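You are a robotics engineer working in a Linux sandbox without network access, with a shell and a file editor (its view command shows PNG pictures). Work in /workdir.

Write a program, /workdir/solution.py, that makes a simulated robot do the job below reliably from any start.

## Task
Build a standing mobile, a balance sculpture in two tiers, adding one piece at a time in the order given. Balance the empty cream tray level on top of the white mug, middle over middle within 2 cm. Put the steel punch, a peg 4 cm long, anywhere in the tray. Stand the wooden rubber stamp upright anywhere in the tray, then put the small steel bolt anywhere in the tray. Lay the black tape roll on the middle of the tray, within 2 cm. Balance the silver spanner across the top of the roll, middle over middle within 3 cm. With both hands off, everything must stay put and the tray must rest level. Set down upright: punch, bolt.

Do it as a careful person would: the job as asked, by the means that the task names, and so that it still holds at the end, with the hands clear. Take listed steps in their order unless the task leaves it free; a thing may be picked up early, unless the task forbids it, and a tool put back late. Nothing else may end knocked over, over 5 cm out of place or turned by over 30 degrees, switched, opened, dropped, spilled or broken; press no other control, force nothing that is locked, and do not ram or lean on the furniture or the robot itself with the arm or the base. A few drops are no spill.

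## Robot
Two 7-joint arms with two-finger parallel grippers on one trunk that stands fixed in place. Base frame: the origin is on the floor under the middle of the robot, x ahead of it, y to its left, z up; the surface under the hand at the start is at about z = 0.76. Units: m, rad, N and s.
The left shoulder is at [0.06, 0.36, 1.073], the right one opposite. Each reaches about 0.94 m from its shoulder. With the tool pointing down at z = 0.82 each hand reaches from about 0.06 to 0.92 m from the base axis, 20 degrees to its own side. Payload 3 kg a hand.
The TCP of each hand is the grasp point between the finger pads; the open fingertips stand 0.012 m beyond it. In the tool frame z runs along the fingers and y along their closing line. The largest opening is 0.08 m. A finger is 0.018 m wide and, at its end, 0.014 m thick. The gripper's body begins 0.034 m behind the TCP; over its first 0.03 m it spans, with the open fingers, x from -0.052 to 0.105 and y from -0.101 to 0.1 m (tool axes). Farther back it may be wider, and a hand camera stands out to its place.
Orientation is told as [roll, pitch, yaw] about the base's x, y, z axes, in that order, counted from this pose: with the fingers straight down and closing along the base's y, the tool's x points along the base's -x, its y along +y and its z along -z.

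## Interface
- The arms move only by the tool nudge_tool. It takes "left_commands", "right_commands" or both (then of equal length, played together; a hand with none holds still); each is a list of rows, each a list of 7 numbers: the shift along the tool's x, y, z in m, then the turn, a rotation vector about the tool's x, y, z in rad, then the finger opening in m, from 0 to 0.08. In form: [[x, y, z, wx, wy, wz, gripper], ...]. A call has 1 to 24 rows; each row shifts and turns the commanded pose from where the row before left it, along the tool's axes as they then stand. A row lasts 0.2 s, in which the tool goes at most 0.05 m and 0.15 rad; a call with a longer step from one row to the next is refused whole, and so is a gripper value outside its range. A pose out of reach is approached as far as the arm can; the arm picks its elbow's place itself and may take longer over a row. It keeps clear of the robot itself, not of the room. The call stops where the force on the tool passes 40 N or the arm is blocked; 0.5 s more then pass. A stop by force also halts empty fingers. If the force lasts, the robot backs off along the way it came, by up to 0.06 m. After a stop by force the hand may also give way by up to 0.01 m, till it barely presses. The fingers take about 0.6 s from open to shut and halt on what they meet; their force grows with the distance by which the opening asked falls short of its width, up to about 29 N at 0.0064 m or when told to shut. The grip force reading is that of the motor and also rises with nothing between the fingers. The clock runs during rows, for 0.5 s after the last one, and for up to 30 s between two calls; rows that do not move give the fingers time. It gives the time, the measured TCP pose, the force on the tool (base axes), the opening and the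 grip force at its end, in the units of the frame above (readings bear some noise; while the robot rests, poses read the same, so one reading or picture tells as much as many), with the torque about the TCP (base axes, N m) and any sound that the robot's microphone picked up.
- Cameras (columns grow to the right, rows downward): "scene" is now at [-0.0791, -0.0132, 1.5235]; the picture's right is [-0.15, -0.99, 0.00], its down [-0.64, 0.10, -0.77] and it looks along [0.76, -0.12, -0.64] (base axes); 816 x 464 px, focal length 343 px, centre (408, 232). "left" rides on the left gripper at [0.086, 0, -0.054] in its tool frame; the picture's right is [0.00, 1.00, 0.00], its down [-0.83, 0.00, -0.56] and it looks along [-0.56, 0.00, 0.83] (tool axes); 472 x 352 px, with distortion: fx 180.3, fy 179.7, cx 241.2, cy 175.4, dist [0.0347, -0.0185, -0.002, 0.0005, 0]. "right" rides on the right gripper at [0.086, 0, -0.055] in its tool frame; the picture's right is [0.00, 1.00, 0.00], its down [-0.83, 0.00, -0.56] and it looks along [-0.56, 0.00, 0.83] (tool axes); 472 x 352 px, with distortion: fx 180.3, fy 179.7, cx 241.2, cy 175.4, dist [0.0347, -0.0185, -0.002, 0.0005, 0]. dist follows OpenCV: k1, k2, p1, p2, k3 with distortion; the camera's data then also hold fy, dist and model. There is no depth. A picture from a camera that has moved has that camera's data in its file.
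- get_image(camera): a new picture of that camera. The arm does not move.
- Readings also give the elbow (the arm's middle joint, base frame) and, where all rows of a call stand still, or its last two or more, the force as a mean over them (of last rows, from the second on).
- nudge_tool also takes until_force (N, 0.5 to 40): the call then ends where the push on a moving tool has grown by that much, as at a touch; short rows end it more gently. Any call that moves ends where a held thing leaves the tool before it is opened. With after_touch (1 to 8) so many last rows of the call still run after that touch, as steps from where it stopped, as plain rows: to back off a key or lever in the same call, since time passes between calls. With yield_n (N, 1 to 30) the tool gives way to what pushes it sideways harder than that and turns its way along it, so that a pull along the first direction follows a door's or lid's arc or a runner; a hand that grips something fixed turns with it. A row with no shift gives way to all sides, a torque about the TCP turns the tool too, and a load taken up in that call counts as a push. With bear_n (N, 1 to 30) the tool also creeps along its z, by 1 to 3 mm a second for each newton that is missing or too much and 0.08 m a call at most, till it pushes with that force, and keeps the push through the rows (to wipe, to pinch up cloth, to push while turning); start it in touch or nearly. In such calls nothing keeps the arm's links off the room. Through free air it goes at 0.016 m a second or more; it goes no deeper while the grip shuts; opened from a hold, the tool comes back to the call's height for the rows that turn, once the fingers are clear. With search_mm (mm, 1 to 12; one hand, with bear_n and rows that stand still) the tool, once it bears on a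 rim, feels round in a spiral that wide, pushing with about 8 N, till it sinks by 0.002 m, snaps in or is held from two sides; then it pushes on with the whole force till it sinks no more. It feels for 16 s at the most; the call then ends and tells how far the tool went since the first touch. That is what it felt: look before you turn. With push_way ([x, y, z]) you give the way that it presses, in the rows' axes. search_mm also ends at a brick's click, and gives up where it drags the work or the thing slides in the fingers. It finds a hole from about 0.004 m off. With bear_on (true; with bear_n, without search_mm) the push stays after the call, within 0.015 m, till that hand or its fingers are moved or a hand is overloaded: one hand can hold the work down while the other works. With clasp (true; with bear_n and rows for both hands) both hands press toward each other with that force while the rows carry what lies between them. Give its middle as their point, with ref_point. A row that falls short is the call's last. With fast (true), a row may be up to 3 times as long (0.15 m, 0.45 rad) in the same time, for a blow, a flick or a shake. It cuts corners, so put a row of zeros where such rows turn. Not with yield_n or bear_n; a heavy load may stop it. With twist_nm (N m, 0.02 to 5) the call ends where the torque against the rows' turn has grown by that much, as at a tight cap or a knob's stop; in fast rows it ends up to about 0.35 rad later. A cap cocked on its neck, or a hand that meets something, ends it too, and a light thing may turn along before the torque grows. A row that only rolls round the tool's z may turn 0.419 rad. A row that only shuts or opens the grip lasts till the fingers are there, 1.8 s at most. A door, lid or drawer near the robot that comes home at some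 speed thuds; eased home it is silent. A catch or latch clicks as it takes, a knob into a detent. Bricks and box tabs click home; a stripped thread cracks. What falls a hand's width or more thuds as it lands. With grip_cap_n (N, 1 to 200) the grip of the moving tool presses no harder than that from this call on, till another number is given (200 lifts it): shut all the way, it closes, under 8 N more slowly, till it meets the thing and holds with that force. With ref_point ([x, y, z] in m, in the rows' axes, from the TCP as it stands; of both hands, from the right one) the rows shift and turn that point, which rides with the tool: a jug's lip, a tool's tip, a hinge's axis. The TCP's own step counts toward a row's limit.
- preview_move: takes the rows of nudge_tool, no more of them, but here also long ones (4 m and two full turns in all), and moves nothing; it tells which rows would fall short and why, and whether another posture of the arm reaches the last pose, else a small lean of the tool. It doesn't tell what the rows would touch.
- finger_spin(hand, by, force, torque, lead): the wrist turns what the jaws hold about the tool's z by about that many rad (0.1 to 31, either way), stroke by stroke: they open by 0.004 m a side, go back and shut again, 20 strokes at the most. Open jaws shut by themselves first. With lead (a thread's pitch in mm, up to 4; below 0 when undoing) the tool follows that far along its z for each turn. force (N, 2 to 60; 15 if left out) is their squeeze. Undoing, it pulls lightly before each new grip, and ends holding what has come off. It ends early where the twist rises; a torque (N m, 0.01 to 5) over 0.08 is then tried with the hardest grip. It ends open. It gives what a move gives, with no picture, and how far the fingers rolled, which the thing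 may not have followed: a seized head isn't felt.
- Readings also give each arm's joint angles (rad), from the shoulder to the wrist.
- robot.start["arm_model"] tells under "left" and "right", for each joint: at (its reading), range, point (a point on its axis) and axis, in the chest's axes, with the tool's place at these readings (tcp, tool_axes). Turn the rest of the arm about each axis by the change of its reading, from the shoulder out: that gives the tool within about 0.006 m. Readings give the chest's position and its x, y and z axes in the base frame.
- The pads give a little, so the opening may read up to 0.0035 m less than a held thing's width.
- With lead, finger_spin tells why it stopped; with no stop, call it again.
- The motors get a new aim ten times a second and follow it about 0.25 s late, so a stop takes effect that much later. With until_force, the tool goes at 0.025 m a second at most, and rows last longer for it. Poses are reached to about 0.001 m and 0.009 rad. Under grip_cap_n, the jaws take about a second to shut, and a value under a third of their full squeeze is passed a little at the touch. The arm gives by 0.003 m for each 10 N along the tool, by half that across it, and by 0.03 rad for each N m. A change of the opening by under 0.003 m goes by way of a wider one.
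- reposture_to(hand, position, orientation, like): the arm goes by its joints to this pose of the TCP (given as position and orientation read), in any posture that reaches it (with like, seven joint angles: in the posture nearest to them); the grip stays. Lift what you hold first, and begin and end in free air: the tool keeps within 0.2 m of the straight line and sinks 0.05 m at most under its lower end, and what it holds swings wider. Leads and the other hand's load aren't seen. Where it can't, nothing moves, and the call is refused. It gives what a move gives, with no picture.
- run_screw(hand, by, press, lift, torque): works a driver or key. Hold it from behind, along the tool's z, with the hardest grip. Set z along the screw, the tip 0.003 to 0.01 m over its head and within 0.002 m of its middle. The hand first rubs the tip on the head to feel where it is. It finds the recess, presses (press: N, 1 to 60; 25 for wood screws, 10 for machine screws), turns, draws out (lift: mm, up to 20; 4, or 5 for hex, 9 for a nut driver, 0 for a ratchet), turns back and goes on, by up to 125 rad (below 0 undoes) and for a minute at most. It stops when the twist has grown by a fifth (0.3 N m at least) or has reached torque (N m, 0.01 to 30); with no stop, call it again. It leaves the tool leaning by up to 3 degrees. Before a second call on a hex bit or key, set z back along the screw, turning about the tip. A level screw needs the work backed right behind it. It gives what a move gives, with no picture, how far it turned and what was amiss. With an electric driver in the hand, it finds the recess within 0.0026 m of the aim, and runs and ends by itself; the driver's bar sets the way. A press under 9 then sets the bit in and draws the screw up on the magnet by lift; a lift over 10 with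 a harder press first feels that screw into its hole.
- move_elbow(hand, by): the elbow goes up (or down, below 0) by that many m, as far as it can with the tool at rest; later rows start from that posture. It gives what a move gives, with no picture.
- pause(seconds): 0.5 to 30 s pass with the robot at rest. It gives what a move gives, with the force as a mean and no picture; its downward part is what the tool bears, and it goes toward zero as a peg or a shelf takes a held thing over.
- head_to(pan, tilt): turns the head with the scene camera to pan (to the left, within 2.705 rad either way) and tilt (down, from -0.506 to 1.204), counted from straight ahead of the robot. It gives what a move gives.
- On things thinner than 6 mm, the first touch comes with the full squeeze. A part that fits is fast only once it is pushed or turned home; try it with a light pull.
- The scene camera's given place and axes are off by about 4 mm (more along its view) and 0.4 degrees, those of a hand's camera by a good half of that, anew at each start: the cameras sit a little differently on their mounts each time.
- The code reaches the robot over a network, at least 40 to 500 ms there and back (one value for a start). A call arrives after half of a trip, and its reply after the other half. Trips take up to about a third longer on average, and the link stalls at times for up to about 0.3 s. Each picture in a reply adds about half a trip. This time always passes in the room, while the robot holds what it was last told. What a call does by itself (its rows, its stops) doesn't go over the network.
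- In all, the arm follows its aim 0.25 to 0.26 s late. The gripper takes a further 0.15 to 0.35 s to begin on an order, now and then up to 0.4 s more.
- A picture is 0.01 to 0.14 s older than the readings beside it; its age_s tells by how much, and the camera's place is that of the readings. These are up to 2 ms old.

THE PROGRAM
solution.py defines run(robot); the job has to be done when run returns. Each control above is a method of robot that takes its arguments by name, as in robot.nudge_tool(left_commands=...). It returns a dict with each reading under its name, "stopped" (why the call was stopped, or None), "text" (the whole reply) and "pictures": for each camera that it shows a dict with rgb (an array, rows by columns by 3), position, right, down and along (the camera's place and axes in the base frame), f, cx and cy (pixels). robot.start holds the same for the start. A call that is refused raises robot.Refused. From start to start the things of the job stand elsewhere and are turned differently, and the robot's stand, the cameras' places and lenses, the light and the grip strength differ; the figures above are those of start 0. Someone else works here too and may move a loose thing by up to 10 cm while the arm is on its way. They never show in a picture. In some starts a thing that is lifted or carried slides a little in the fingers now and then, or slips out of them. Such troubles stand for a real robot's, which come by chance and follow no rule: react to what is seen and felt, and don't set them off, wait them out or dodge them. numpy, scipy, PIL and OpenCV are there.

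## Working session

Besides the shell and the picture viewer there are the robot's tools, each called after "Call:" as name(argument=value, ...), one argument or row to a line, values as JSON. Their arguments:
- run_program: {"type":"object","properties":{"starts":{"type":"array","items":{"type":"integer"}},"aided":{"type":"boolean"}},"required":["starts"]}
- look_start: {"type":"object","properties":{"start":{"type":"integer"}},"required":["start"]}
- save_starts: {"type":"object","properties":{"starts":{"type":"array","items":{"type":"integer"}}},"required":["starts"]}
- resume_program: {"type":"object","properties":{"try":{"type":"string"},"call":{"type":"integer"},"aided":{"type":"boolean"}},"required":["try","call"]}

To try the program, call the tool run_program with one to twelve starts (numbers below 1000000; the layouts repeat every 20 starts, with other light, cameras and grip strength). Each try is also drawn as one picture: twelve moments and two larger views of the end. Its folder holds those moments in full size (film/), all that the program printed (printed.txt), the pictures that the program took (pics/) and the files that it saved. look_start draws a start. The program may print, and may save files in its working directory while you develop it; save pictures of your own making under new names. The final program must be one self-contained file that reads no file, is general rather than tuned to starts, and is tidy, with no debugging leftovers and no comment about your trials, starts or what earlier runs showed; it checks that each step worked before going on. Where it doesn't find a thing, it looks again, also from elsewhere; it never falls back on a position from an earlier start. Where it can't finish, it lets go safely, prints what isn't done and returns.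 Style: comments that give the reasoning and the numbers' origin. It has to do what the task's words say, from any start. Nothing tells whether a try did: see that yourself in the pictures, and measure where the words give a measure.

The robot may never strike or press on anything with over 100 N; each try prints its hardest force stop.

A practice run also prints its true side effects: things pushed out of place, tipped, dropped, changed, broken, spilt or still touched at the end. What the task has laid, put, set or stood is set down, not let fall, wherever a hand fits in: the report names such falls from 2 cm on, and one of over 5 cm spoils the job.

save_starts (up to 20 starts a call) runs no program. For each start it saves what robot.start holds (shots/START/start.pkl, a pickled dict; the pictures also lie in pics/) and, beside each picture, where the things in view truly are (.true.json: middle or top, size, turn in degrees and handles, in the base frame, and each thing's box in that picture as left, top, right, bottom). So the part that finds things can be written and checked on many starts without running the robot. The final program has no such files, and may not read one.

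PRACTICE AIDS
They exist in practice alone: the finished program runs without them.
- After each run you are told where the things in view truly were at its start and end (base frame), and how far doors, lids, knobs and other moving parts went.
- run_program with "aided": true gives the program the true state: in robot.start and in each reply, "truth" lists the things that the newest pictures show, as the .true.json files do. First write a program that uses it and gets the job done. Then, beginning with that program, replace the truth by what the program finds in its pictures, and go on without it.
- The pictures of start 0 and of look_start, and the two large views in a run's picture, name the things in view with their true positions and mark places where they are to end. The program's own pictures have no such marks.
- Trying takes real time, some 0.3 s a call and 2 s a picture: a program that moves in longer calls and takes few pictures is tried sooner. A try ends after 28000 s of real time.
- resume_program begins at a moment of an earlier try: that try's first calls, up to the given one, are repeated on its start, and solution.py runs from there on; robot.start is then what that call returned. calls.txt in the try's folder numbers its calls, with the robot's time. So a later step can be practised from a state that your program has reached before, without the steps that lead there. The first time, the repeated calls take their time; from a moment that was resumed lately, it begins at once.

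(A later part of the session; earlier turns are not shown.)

```bash
cd /workdir; ls -la . src dev | head -80; wc -l src/*.py; cat /tmp/probe.py
```

```text
.:
total 84
drwxr-xr-x  9 agent agent  4096 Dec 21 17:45 .
drwxr-xr-x 22 root  root   4096 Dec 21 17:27 ..
drwxr-xr-x  2 agent agent  4096 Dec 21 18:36 dev
drwxr-xr-x  2 agent agent  4096 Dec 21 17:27 pics
drwxr-xr-x 23 agent agent  4096 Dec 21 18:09 runs
drwxr-xr-x 22 agent agent  4096 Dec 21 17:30 shots
-rw-r--r--  1 agent agent 46140 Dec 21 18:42 solution.py
drwxr-xr-x  2 agent agent  4096 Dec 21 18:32 src
drwxr-xr-x  3 agent agent  4096 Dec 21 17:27 start0
drwxr-xr-x  2 agent agent  4096 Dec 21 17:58 view

dev:
total 1268
drwxr-xr-x 2 agent agent   4096 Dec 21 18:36 .
drwxr-xr-x 9 agent agent   4096 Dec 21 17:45 ..
-rw-r--r-- 1 agent agent   2198 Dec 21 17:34 base.py
-rw-r--r-- 1 agent agent    106 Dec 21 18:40 c0.txt
-rw-r--r-- 1 agent agent    106 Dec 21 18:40 c1.txt
-rw-r--r-- 1 agent agent   1693 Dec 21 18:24 calib.py
-rw-r--r-- 1 agent agent   2627 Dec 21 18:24 calib0.json
-rw-r--r-- 1 agent agent   2469 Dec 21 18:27 calib1.json
-rw-r--r-- 1 agent agent   1771 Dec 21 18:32 data.py
-rw-r--r-- 1 agent agent   1552 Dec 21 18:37 det.py
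-rw-r--r-- 1 agent agent 622717 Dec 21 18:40 det0.pkl
-rw-r--r-- 1 agent agent 600763 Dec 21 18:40 det1.pkl
-rw-r--r-- 1 agent agent   1251 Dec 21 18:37 deta.py
-rw-r--r-- 1 agent agent   2031 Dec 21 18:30 dims.py
-rw-r--r-- 1 agent agent   2864 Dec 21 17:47 fake.py
-rw-r--r-- 1 agent agent    619 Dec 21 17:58 logm.py
-rw-r--r-- 1 agent agent    747 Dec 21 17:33 mont.py
-rw-r--r-- 1 agent agent    350 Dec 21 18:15 pick.py
-rw-r--r-- 1 agent agent    572 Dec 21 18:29 t.py

src:
total 80
drwxr-xr-x 2 agent agent  4096 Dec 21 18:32 .
drwxr-xr-x 9 agent agent  4096 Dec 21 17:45 ..
-rw-r--r-- 1 agent agent  7477 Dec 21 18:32 a_geometry.py
-rw-r--r-- 1 agent agent  9331 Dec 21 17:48 b_arm.py
-rw-r--r-- 1 agent agent  8403 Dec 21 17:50 c_plan.py
-rw-r--r-- 1 agent agent  4492 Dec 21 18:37 d2_find.py
-rw-r--r-- 1 agent agent 12502 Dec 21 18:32 d_view.py
-rw-r--r-- 1 agent agent 12052 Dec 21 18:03 e_job0.py
-rw-r--r-- 1 agent agent  2873 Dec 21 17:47 x_aided.py
  173 src/a_geometry.py
  202 src/b_arm.py
  159 src/c_plan.py
   83 src/d2_find.py
  240 src/d_view.py
  245 src/e_job0.py
   45 src/x_aided.py
 1147 total
def run(robot):
    arm = Arm(robot, "left")
    T = true_poses(robot.start["truth"])
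    spot = np.array([0.58, 0.58, 0.0])
    for opening, pitch, yaw in ((0.0, 0, 0.4), (0.03, 0, 0.4), (0.03, -0.3, 0.4), (0.03, -0.45, 0.4), (0.03, -0.6, 0.4), (0.03, -0.75, 0.4), (0.03, 0.5, 2), (0.03, 0.7, 2), (0.03, 0.85, 2), (0.03, 1.0, 2), (0.03, 1.15, 2)):
        arm.opening = opening
        aim = tool_frame(spot + 0.85 * UP, yaw if yaw < 1 else -2.2, pitch)
        try:
            arm.move(arm.arc_to(aim), 0.04)
        except Trouble as t:
            print(pitch, t, reaches("left", aim)); continue
        need = max(tip_depth(pitch), -(body_height(aim) - 0.09))
        arm.go(at_height(aim, 0.76 + need + 0.008)); arm.settle(at_height(aim, 0.76 + need + 0.008))
        hit = arm.feel_down(0.045, 0.001, 1.0)
        print(opening, pitch, hit, "z %.1f" % ((arm.tool[2, 3] - 0.76) * 1000), "model tip %.1f body %.1f" % (tip_depth(pitch) * 1000, -(body_height(aim) - 0.09) * 1000), "pitch %.3f" % pitch_of(arm.tool))
        arm.go(at_height(arm.tool, 0.85))
```

```bash
cd /workdir; cat src/a_geometry.py src/b_arm.py
```

```text
import itertools
from collections import namedtuple

import cv2
import numpy as np
from scipy import ndimage, optimize, spatial
from scipy.spatial.transform import Rotation

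# --------------------------------------------------------------------------------------
# Frames. Every pose is a 4 x 4 matrix in the base frame; lengths in m, angles in rad.
# --------------------------------------------------------------------------------------

BENCH_Z = 0.76                               # height of the work surface, from the brief
UP = np.array([0.0, 0.0, 1.0])
FINGERS_DOWN = np.diag([-1.0, 1.0, -1.0, 1.0])   # the tool's axes at roll = pitch = yaw = 0


def frame(position=(0, 0, 0), yaw=0.0, pitch=0.0, roll=0.0):
    pose = np.eye(4)
    cy, sy, cp, sp = np.cos(yaw), np.sin(yaw), np.cos(pitch), np.sin(pitch)
    cr, sr = np.cos(roll), np.sin(roll)
    pose[:3, :3] = [[cy * cp, cy * sp * sr - sy * cr, cy * sp * cr + sy * sr],
                    [sy * cp, sy * sp * sr + cy * cr, sy * sp * cr - cy * sr],
                    [-sp, cp * sr, cp * cr]]
    pose[:3, 3] = position
    return pose


def tool_frame(position, yaw, pitch=0.0):
    """A tool pose. A pitch above 0 lifts the camera's side of the hand."""
    return frame(position, yaw, pitch) @ FINGERS_DOWN


def inverse(pose):
    back = np.eye(4)
    back[:3, :3] = pose[:3, :3].T
    back[:3, 3] = -pose[:3, :3].T @ pose[:3, 3]
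    return back


def transform(pose, points):
    return np.asarray(points, float) @ pose[:3, :3].T + pose[:3, 3]


def shifted(pose, by):
    moved = pose.copy()
    moved[:3, 3] += by
    return moved


def at_height(pose, z):
    return shifted(pose, (z - pose[2, 3]) * UP)


def yaw_of(pose):
    """Taken from the y axis, which stays level when a tool pitches or a peg lies down."""
    return np.arctan2(-pose[..., 0, 1], pose[..., 1, 1])


def pitch_of(tool):
    return np.arctan2(tool[2, 0], -tool[2, 2])


def tilt_of(pose):
    return np.arccos(np.clip(pose[2, 2], -1, 1))


def wrap(angle):
    return (angle + np.pi) % (2 * np.pi) - np.pi


def unit(vectors):
    return vectors / np.maximum(np.linalg.norm(vectors, axis=-1, keepdims=True), 1e-9)


def heading(angle):
    return np.array([np.cos(angle), np.sin(angle), 0.0])


def apart(a, b):
    """Horizontal distance between two poses."""
    return np.linalg.norm(a[:2, 3] - b[:2, 3])


def turn_between(a, b):
    """Rotation vector from pose a to pose b, in a's axes."""
    return Rotation.from_matrix(a[:3, :3].T @ b[:3, :3]).as_rotvec()


# --------------------------------------------------------------------------------------
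# The things. Each has its origin in the middle of its underside and its x along its
# length. Overall sizes are the things' own; the others were measured in close-ups.
# --------------------------------------------------------------------------------------

def polygon(corners, z):
    """A level loop through the corners, with points at most 5 mm apart."""
    corners = np.asarray(corners, float)
    sides = [np.linspace(a, b, int(np.ceil(np.linalg.norm(b - a) / 0.005)), endpoint=False)
             for a, b in zip(corners, np.roll(corners, -1, 0))]
    return np.pad(np.vstack(sides), ((0, 0), (0, 1)), constant_values=z)


def circle(radius, z, x=0.0, sides=None):
    sides = sides or max(16, int(radius / 0.0007))
    return polygon([radius * heading(2 * np.pi * k / sides)[:2] + (x, 0) for k in range(sides)], z)


def box(half_x, half_y, z, corner=0.0003, x=0.0):
    hubs = np.array([(1, 1), (-1, 1), (-1, -1), (1, -1)]) * (half_x - corner, half_y - corner) + (x, 0)
    arc = np.linspace(0, 1, 5 if corner > 0.003 else 2)
    return polygon([hub + corner * heading((k + s) * np.pi / 2)[:2] for k, hub in enumerate(hubs) for s in arc], z)


# parts: convex bodies, each spanned by some loops; marks: further edges, each a loop on
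# the top of the part with that number.
Shape = namedtuple("Shape", "parts marks")
MUG_TOP, TRAY_FLOOR, TRAY_TOP, ROLL_TOP = 0.095, 0.004, 0.025, 0.048
SHAPES = {
    "mug": Shape([[circle(0.037, 0), circle(0.040, MUG_TOP)],
                  [box(0.012, 0.006, 0.023, x=0.05), box(0.019, 0.006, 0.041, x=0.058),     # handle
                   box(0.019, 0.006, 0.063, x=0.058), box(0.012, 0.006, 0.078, x=0.05)]],
                 [(0, circle(0.040, MUG_TOP)), (0, circle(0.0355, MUG_TOP))]),
    "tray": Shape([[box(0.108, 0.093, 0, 0.012), box(0.110, 0.095, TRAY_TOP, 0.012)]],
                  [(0, box(0.106, 0.091, TRAY_TOP, 0.008))]),
    "punch": Shape([[box(0.011, 0.008, 0), box(0.011, 0.008, 0.009)],                        # foot
                    [circle(0.0048, 0.009), circle(0.0048, 0.0395)]],                        # shank
                   [(0, box(0.011, 0.008, 0.009)), (1, circle(0.0048, 0.0395))]),
    "stamp": Shape([[box(0.026, 0.013, 0.001), box(0.026, 0.013, 0.018)],                    # block
                    [circle(0.007, 0.018), circle(0.007, 0.0415)],                           # neck
                    [circle(0.007, 0.0415), circle(0.0132, 0.057), circle(0.0075, 0.070)]],  # knob
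                   []),
    "bolt": Shape([[circle(0.0073, 0, sides=6), circle(0.0073, 0.0052, sides=6)],            # head
                   [circle(0.004, 0.0052), circle(0.004, 0.026)]],                           # shank
                  [(0, circle(0.0073, 0.0052, sides=6)), (1, circle(0.004, 0.026))]),
    "roll": Shape([[circle(0.0575, 0), circle(0.0575, ROLL_TOP)]],
                  [(0, circle(radius, ROLL_TOP)) for radius in (0.0575, 0.0412, 0.038)]),    # with its core
    "spanner": Shape([[box(0.066, 0.0065, 0.001), box(0.066, 0.0065, 0.0045)],               # shaft
                      [circle(0.0105, 0, -0.0765), circle(0.0105, 0.008, -0.0765)],          # ring
                      [circle(0.014, 0.001, 0.074), circle(0.014, 0.006, 0.074)]],           # jaws
                     [(1, circle(0.007, 0.008, -0.0765))]),
}
PIECES = ("punch", "stamp", "bolt", "roll", "spanner")   # what goes on the tray, in order
RIMS = {name: np.vstack(sum(shape.parts, []) + [loop for _, loop in shape.marks]) for name, shape in SHAPES.items()}


def resting(name, pitch=0.0, roll=0.0):
    """A thing tipped by these angles, with its middle over the origin and lying on z = 0."""
    pose = frame(pitch=pitch, roll=roll)
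    points = transform(pose, RIMS[name])
    offset = -(points.min(0) + points.max(0)) / 2
    return shifted(pose, [offset[0], offset[1], -points[:, 2].min()])


# How a thing may lie after a fall. A peg then rests on its foot's edge and on its tip.
FALLEN = {"punch": [resting("punch", roll=1.675), resting("punch", pitch=1.771)],
          "stamp": [resting("stamp", roll=np.pi / 2), resting("stamp", pitch=1.89)],
          "bolt": [resting("bolt", roll=1.68)],
          "spanner": [resting("spanner", roll=np.pi / 2)]}


def obstacle_points(things):
    """The things' edges, each continued down to the bench: a hand comes from above, so
    it can't use the space under an overhang."""
    points = np.vstack([transform(pose, RIMS[name]) for name, pose in things.items()]
                       + [np.zeros((0, 3))])
    cells, index = np.unique(np.round(points[:, :2] / 0.003), axis=0, return_inverse=True)
    tops = np.zeros(len(cells))
    np.maximum.at(tops, index.ravel(), points[:, 2])
    columns = np.c_[cells * 0.003, tops]
    layers = np.vstack([columns - drop * UP for drop in np.arange(0, 0.18, 0.025)])
    return layers[layers[:, 2] > BENCH_Z]


# --------------------------------------------------------------------------------------
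# The arms: what they reach, what they would touch, and how they are moved.
# --------------------------------------------------------------------------------------

HANDS = ("left", "right")
SIDE = {"left": 1.0, "right": -1.0}
SHOULDER = {hand: np.array([0.06, 0.36 * SIDE[hand], 1.073]) for hand in HANDS}
# Link lengths from robot.start["arm_model"].
UPPER_ARM, FOREARM, WRIST_OFFSET, WRIST_BACK = 0.3266, 0.3928, 0.088, 0.207
# The last joint's range, counted toward the arm's own side, less 0.3 rad because the arm
# swings its elbow as it likes.
TWIST_RANGE = (-3.35, 1.78)
WIDE_OPEN = 0.08


def arm_posture(hand, tools):
    """Elbow-up posture for each tool pose: (reachable, stretch, twist, wrist, elbow)."""
    z_axis = tools[:, :3, 2]
    top = tools[:, :3, 3] - WRIST_BACK * z_axis
    forearm = radial = unit((top - SHOULDER[hand]) * [1, 1, 0])
    for _ in range(4):
        outward = unit(forearm - z_axis * np.sum(forearm * z_axis, 1, keepdims=True))
        wrist = top - WRIST_OFFSET * outward
        span = np.linalg.norm(wrist - SHOULDER[hand], axis=1, keepdims=True)
        line = (wrist - SHOULDER[hand]) / span
        above = unit(UP - line * line[:, 2:])
        foot = (UPPER_ARM ** 2 - FOREARM ** 2 + span ** 2) / (2 * span)
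        rise = np.sqrt(np.maximum(UPPER_ARM ** 2 - foot ** 2, 0))
        elbow = SHOULDER[hand] + foot * line + rise * above
        # The wrist's offset continues the forearm; where that points along the tool, the
        # arm keeps the offset radial by swinging its elbow.
        forearm = unit(wrist - elbow) + 0.3 * radial
    twist = SIDE[hand] * np.arctan2(-np.sum(outward * tools[:, :3, 1], 1),
                                    -np.sum(outward * tools[:, :3, 0], 1))
    twist = wrap(twist - np.mean(TWIST_RANGE)) + np.mean(TWIST_RANGE)
    span = span[:, 0]
    # From shoulder to wrist the arm spans 0.719 m when straight and about 0.25 m when folded.
    reachable = ((span > 0.27) & (span < 0.705) & (np.sum(outward * radial, 1) > 0.6)
                 & (twist > TWIST_RANGE[0]) & (twist < TWIST_RANGE[1]))
    return reachable, span, twist, wrist, elbow


def reaches(hand, tool):
    return bool(arm_posture(hand, tool[None])[0][0])


def hand_boxes(opening):
    """The hand as boxes (lowest corner, highest corner) in the tool frame."""
    boxes = [((-0.052, -0.101, -0.105), (0.040, 0.101, -0.034)),    # body
             ((0.030, -0.030, -0.105), (0.105, 0.030, -0.034)),     # camera and its bracket
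             ((-0.055, -0.055, -0.270), (0.055, 0.055, -0.105))]    # flange and last link
    # A finger: its tip, then two steps for the slope out to its root.
    for half_width, inner, outer, z0, z1 in ((0.009, 0.0, 0.014, -0.004, 0.012),
                                             (0.010, 0.003, 0.020, -0.016, -0.004),
                                             (0.011, 0.008, 0.027, -0.034, -0.016)):
        near, far = opening / 2 + inner, opening / 2 + outer
        boxes += [((-half_width, near, z0), (half_width, far, z1)),
                  ((-half_width, -far, z0), (half_width, -near, z1))]
    return np.array(boxes)


def box_distance(points, boxes):
    """Smallest signed distance from any of the points to any of the boxes."""
    if len(points) == 0:
        return np.inf
    middle, half = boxes.mean(1), (boxes[:, 1] - boxes[:, 0]) / 2
    over = np.abs(points[:, None] - middle) - half
    return (np.linalg.norm(np.maximum(over, 0), axis=2) + np.minimum(over.max(2), 0)).min()


def hand_clearance(tool, opening, points):
    local = transform(inverse(tool), points)
    return box_distance(local[np.abs(local[:, :2]).max(1) < 0.14], hand_boxes(opening))


def body_height(tool):
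    """How far the hand's body and camera are above the bench."""
    corners = [(x, y, -0.034) for x in (-0.052, 0.105) for y in (-0.03, 0.03)]
    return transform(tool, corners)[:, 2].min() - BENCH_Z


def link_clearance(wrist, elbow, points):
    """Distance from the wrist and forearm, taken as 0.12 m thick and 0.22 m wide."""
    points = points[points[:, 2] > wrist[2] - 0.12]
    if len(points) == 0:
        return np.inf
    along = unit(elbow - wrist)
    across = unit(np.cross(UP, along))
    local = (points - wrist) @ np.array([along, across, np.cross(along, across)]).T
    return np.linalg.norm(local - np.clip(local, [0, -0.05, 0], [FOREARM, 0.05, 0]), axis=1).min() - 0.06


class Trouble(Exception):
    """A step didn't work; the job goes on from a new look at the bench."""


class Dropped(Trouble):
    """The thing in the hand has left it."""


class Arm:
    """One arm. Each move starts from the measured pose, so errors don't add up."""

    def __init__(self, robot, hand):
        self.robot, self.hand = robot, hand
        self.opening = WIDE_OPEN
        self.read(robot.start)

    def read(self, reply):
        roll, pitch, yaw = reply[self.hand + "_orientation"]
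        self.tool = frame(reply[self.hand + "_position"], yaw, pitch, roll) @ FINGERS_DOWN
        self.gap = reply[self.hand + "_finger_gap"]
        self.twist = reply[self.hand + "_joint angles"][6]

    def send(self, rows, **options):
        rows = [[float(v) for v in row] + [float(self.opening)] for row in rows]
        reply = self.robot.nudge_tool(**{self.hand + "_commands": rows}, **options)
        self.read(reply)
        return reply["stopped"]

    def follow(self, path, step, **options):
        """Runs along path(0..1) at up to step m a row. Speeding up and slowing down over
        three rows halves the error at the end and is gentle on the load."""
        samples = [path(s) for s in np.linspace(0, 1, 25)]
        cost = np.cumsum([0] + [max(np.linalg.norm(b[:3, 3] - a[:3, 3]) / step,
                                    np.linalg.norm(turn_between(a, b)) / 0.13, 1e-6)
                                for a, b in zip(samples, samples[1:])])
        calls = int(np.ceil(cost[-1] / 20))
        for call in range(calls):
            count = int(np.ceil(cost[-1] / calls)) + 3
            speeds = np.minimum(np.minimum(np.arange(count) + 1, np.arange(count, 0, -1)), 4)
            marks = (call + np.cumsum(speeds) / speeds.sum()) / calls * cost[-1]
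            rows, before, drift = [], self.tool, self.tool @ inverse(path(0))
            for k, s in enumerate(np.interp(marks, cost, np.linspace(0, 1, 25))):
                after = path(s)
                rows.append([*transform(inverse(before), after[:3, 3]), *turn_between(before, after)])
                before = after
            stopped = self.send(np.clip(rows, [-0.05] * 3 + [-0.15] * 3, [0.05] * 3 + [0.15] * 3), **options)
            if stopped:
                return stopped
        return None

    def move(self, path, step, **options):
        """follow, for moves that should meet nothing."""
        stopped = self.follow(path, step, **options)
        if stopped:
            raise Trouble(f"the {self.hand} hand was stopped: {stopped}")
        if np.linalg.norm(self.tool[:3, 3] - path(1)[:3, 3]) > 0.012:
            raise Trouble(f"the {self.hand} hand fell short of its aim")

    def line_to(self, aim):
        start, turn = self.tool, turn_between(self.tool, aim)

        def path(s):
            pose = shifted(start, s * (aim[:3, 3] - start[:3, 3]))
            pose[:3, :3] = start[:3, :3] @ Rotation.from_rotvec(s * turn).as_matrix()
            return pose
        return path

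    def arc_to(self, aim):
        """A path in polar coordinates about the shoulder: between two reachable poses it
        stays reachable, and the wrist turns the way that avoids its stop."""
        def polar(tool, twist):
            dx, dy = tool[:2, 3] - SHOULDER[self.hand][:2]
            azimuth = np.arctan2(dy, dx)
            guess = SIDE[self.hand] * twist
            turn = guess + wrap(yaw_of(tool) - azimuth - guess)
            return np.array([np.hypot(dx, dy), azimuth, tool[2, 3], turn, pitch_of(tool)])
        start = polar(self.tool, self.twist)
        end = polar(aim, arm_posture(self.hand, aim[None])[2][0])

        def path(s):
            radius, azimuth, z, turn, pitch = start + s * (end - start)
            place = SHOULDER[self.hand] * [1, 1, 0] + radius * heading(azimuth) + z * UP
            return tool_frame(place, azimuth + turn, pitch)
        return path

    def go(self, aim, step=0.03, **options):
        self.move(self.line_to(aim), step, **options)

    def settle(self, aim):
        """Trims away the millimetre or two by which a longer move misses."""
        for _ in range(3):
            if (np.linalg.norm(self.tool[:3, 3] - aim[:3, 3]) < 0.0008
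                    and np.linalg.norm(turn_between(self.tool, aim)) < 0.01):
                return
            self.go(aim, 0.01)

    def set_fingers(self, opening):
        self.opening = opening
        self.send([[0] * 6] * 2)

    def feel_down(self, depth, step, force):
        """Goes straight down by depth at most; tells whether it touched something."""
        count = int(np.ceil(depth / step))
        row = [*(self.tool[:3, :3].T @ (-depth / count * UP)), 0, 0, 0]
        for first in range(0, count, 24):
            if self.send([row] * min(24, count - first), until_force=force):
                return True
        return False
```

Call:
run_program(
  starts=[0],
  aided=true,
)

```text
start 0: the program crashed; ended at 65 s after 33 calls; force stops 0; side effects: none; picture: runs/007_start0/film.png
truly, at the start (base frame, m): sample tray middle [0.605, -0.278, 0.772], turned 90.0 degrees; mug middle [0.655, 0.006, 0.807], turned 63.0 degrees; spare punch middle [0.61, 0.329, 0.78], turned 40.0 degrees; sample tray top [0.605, -0.278, 0.764], turned 90.0 degrees; rubber stamp middle [0.635, 0.277, 0.795], turned 139.0 degrees; cover bolt middle [0.553, -0.096, 0.773], turned 37.0 degrees; duct tape middle [0.833, 0.154, 0.784], turned -178.0 degrees; spanner middle [0.503, 0.381, 0.764], turned 90.0 degrees
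truly, at the end (base frame, m): sample tray middle [0.605, -0.278, 0.772], turned 90.0 degrees; mug middle [0.655, 0.006, 0.807], turned 63.0 degrees; spare punch middle [0.61, 0.329, 0.78], turned 40.0 degrees; sample tray top [0.605, -0.278, 0.764], turned 90.0 degrees; rubber stamp middle [0.635, 0.277, 0.795], turned 139.0 degrees; cover bolt middle [0.553, -0.096, 0.773], turned 37.0 degrees; duct tape middle [0.833, 0.154, 0.784], turned -178.0 degrees; spanner middle [0.503, 0.381, 0.764], turned 90.0 degrees; scorched mouse shell middle [0.78, 0.65, 0.774], turned 62.0 degrees; mouse shell middle [0.995, 0.519, 0.777], turned 25.0 degrees; mouse shell middle [0.961, 0.394, 0.774], turned 91.0 degrees; mouse shell middle [0.909, 0.308, 0.782], turned 62.0 degrees; mouse shell middle [0.968, 0.389, 0.793], turned 107.0 degrees
0.0 0 True z 12.3 model tip 12.0 body -34.0 pitch 0.005
0.03 0 True z 12.7 model tip 12.0 body -34.0 pitch -0.002
0.03 -0.3 True z 14.5 model tip 14.1 body -1.5 pitch -0.302
0.03 -0.45 True z 14.9 model tip 14.7 body 15.1 pitch -0.449
0.03 -0.6 True z 15.3 model tip 15.0 body 31.2 pitch -0.602
Traceback (most recent call last):
  File "solution.py", line 915, in run
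    arm.go(at_height(aim, 0.76 + need + 0.008)); arm.settle(at_height(aim, 0.76 + need + 0.008))
    ~~~~~~^^^^^^^^^^^^^^^^^^^^^^^^^^^^^^^^^^^^^
  File "solution.py", line 352, in go
    self.move(self.line_to(aim), step, **options)
    ~~~~~~~~~^^^^^^^^^^^^^^^^^^^^^^^^^^^^^^^^^^^^
  File "solution.py", line 322, in move
    raise Trouble(f"the {self.hand} hand fell short of its aim")
<run_path>.Trouble: the left hand fell short of its aim
```

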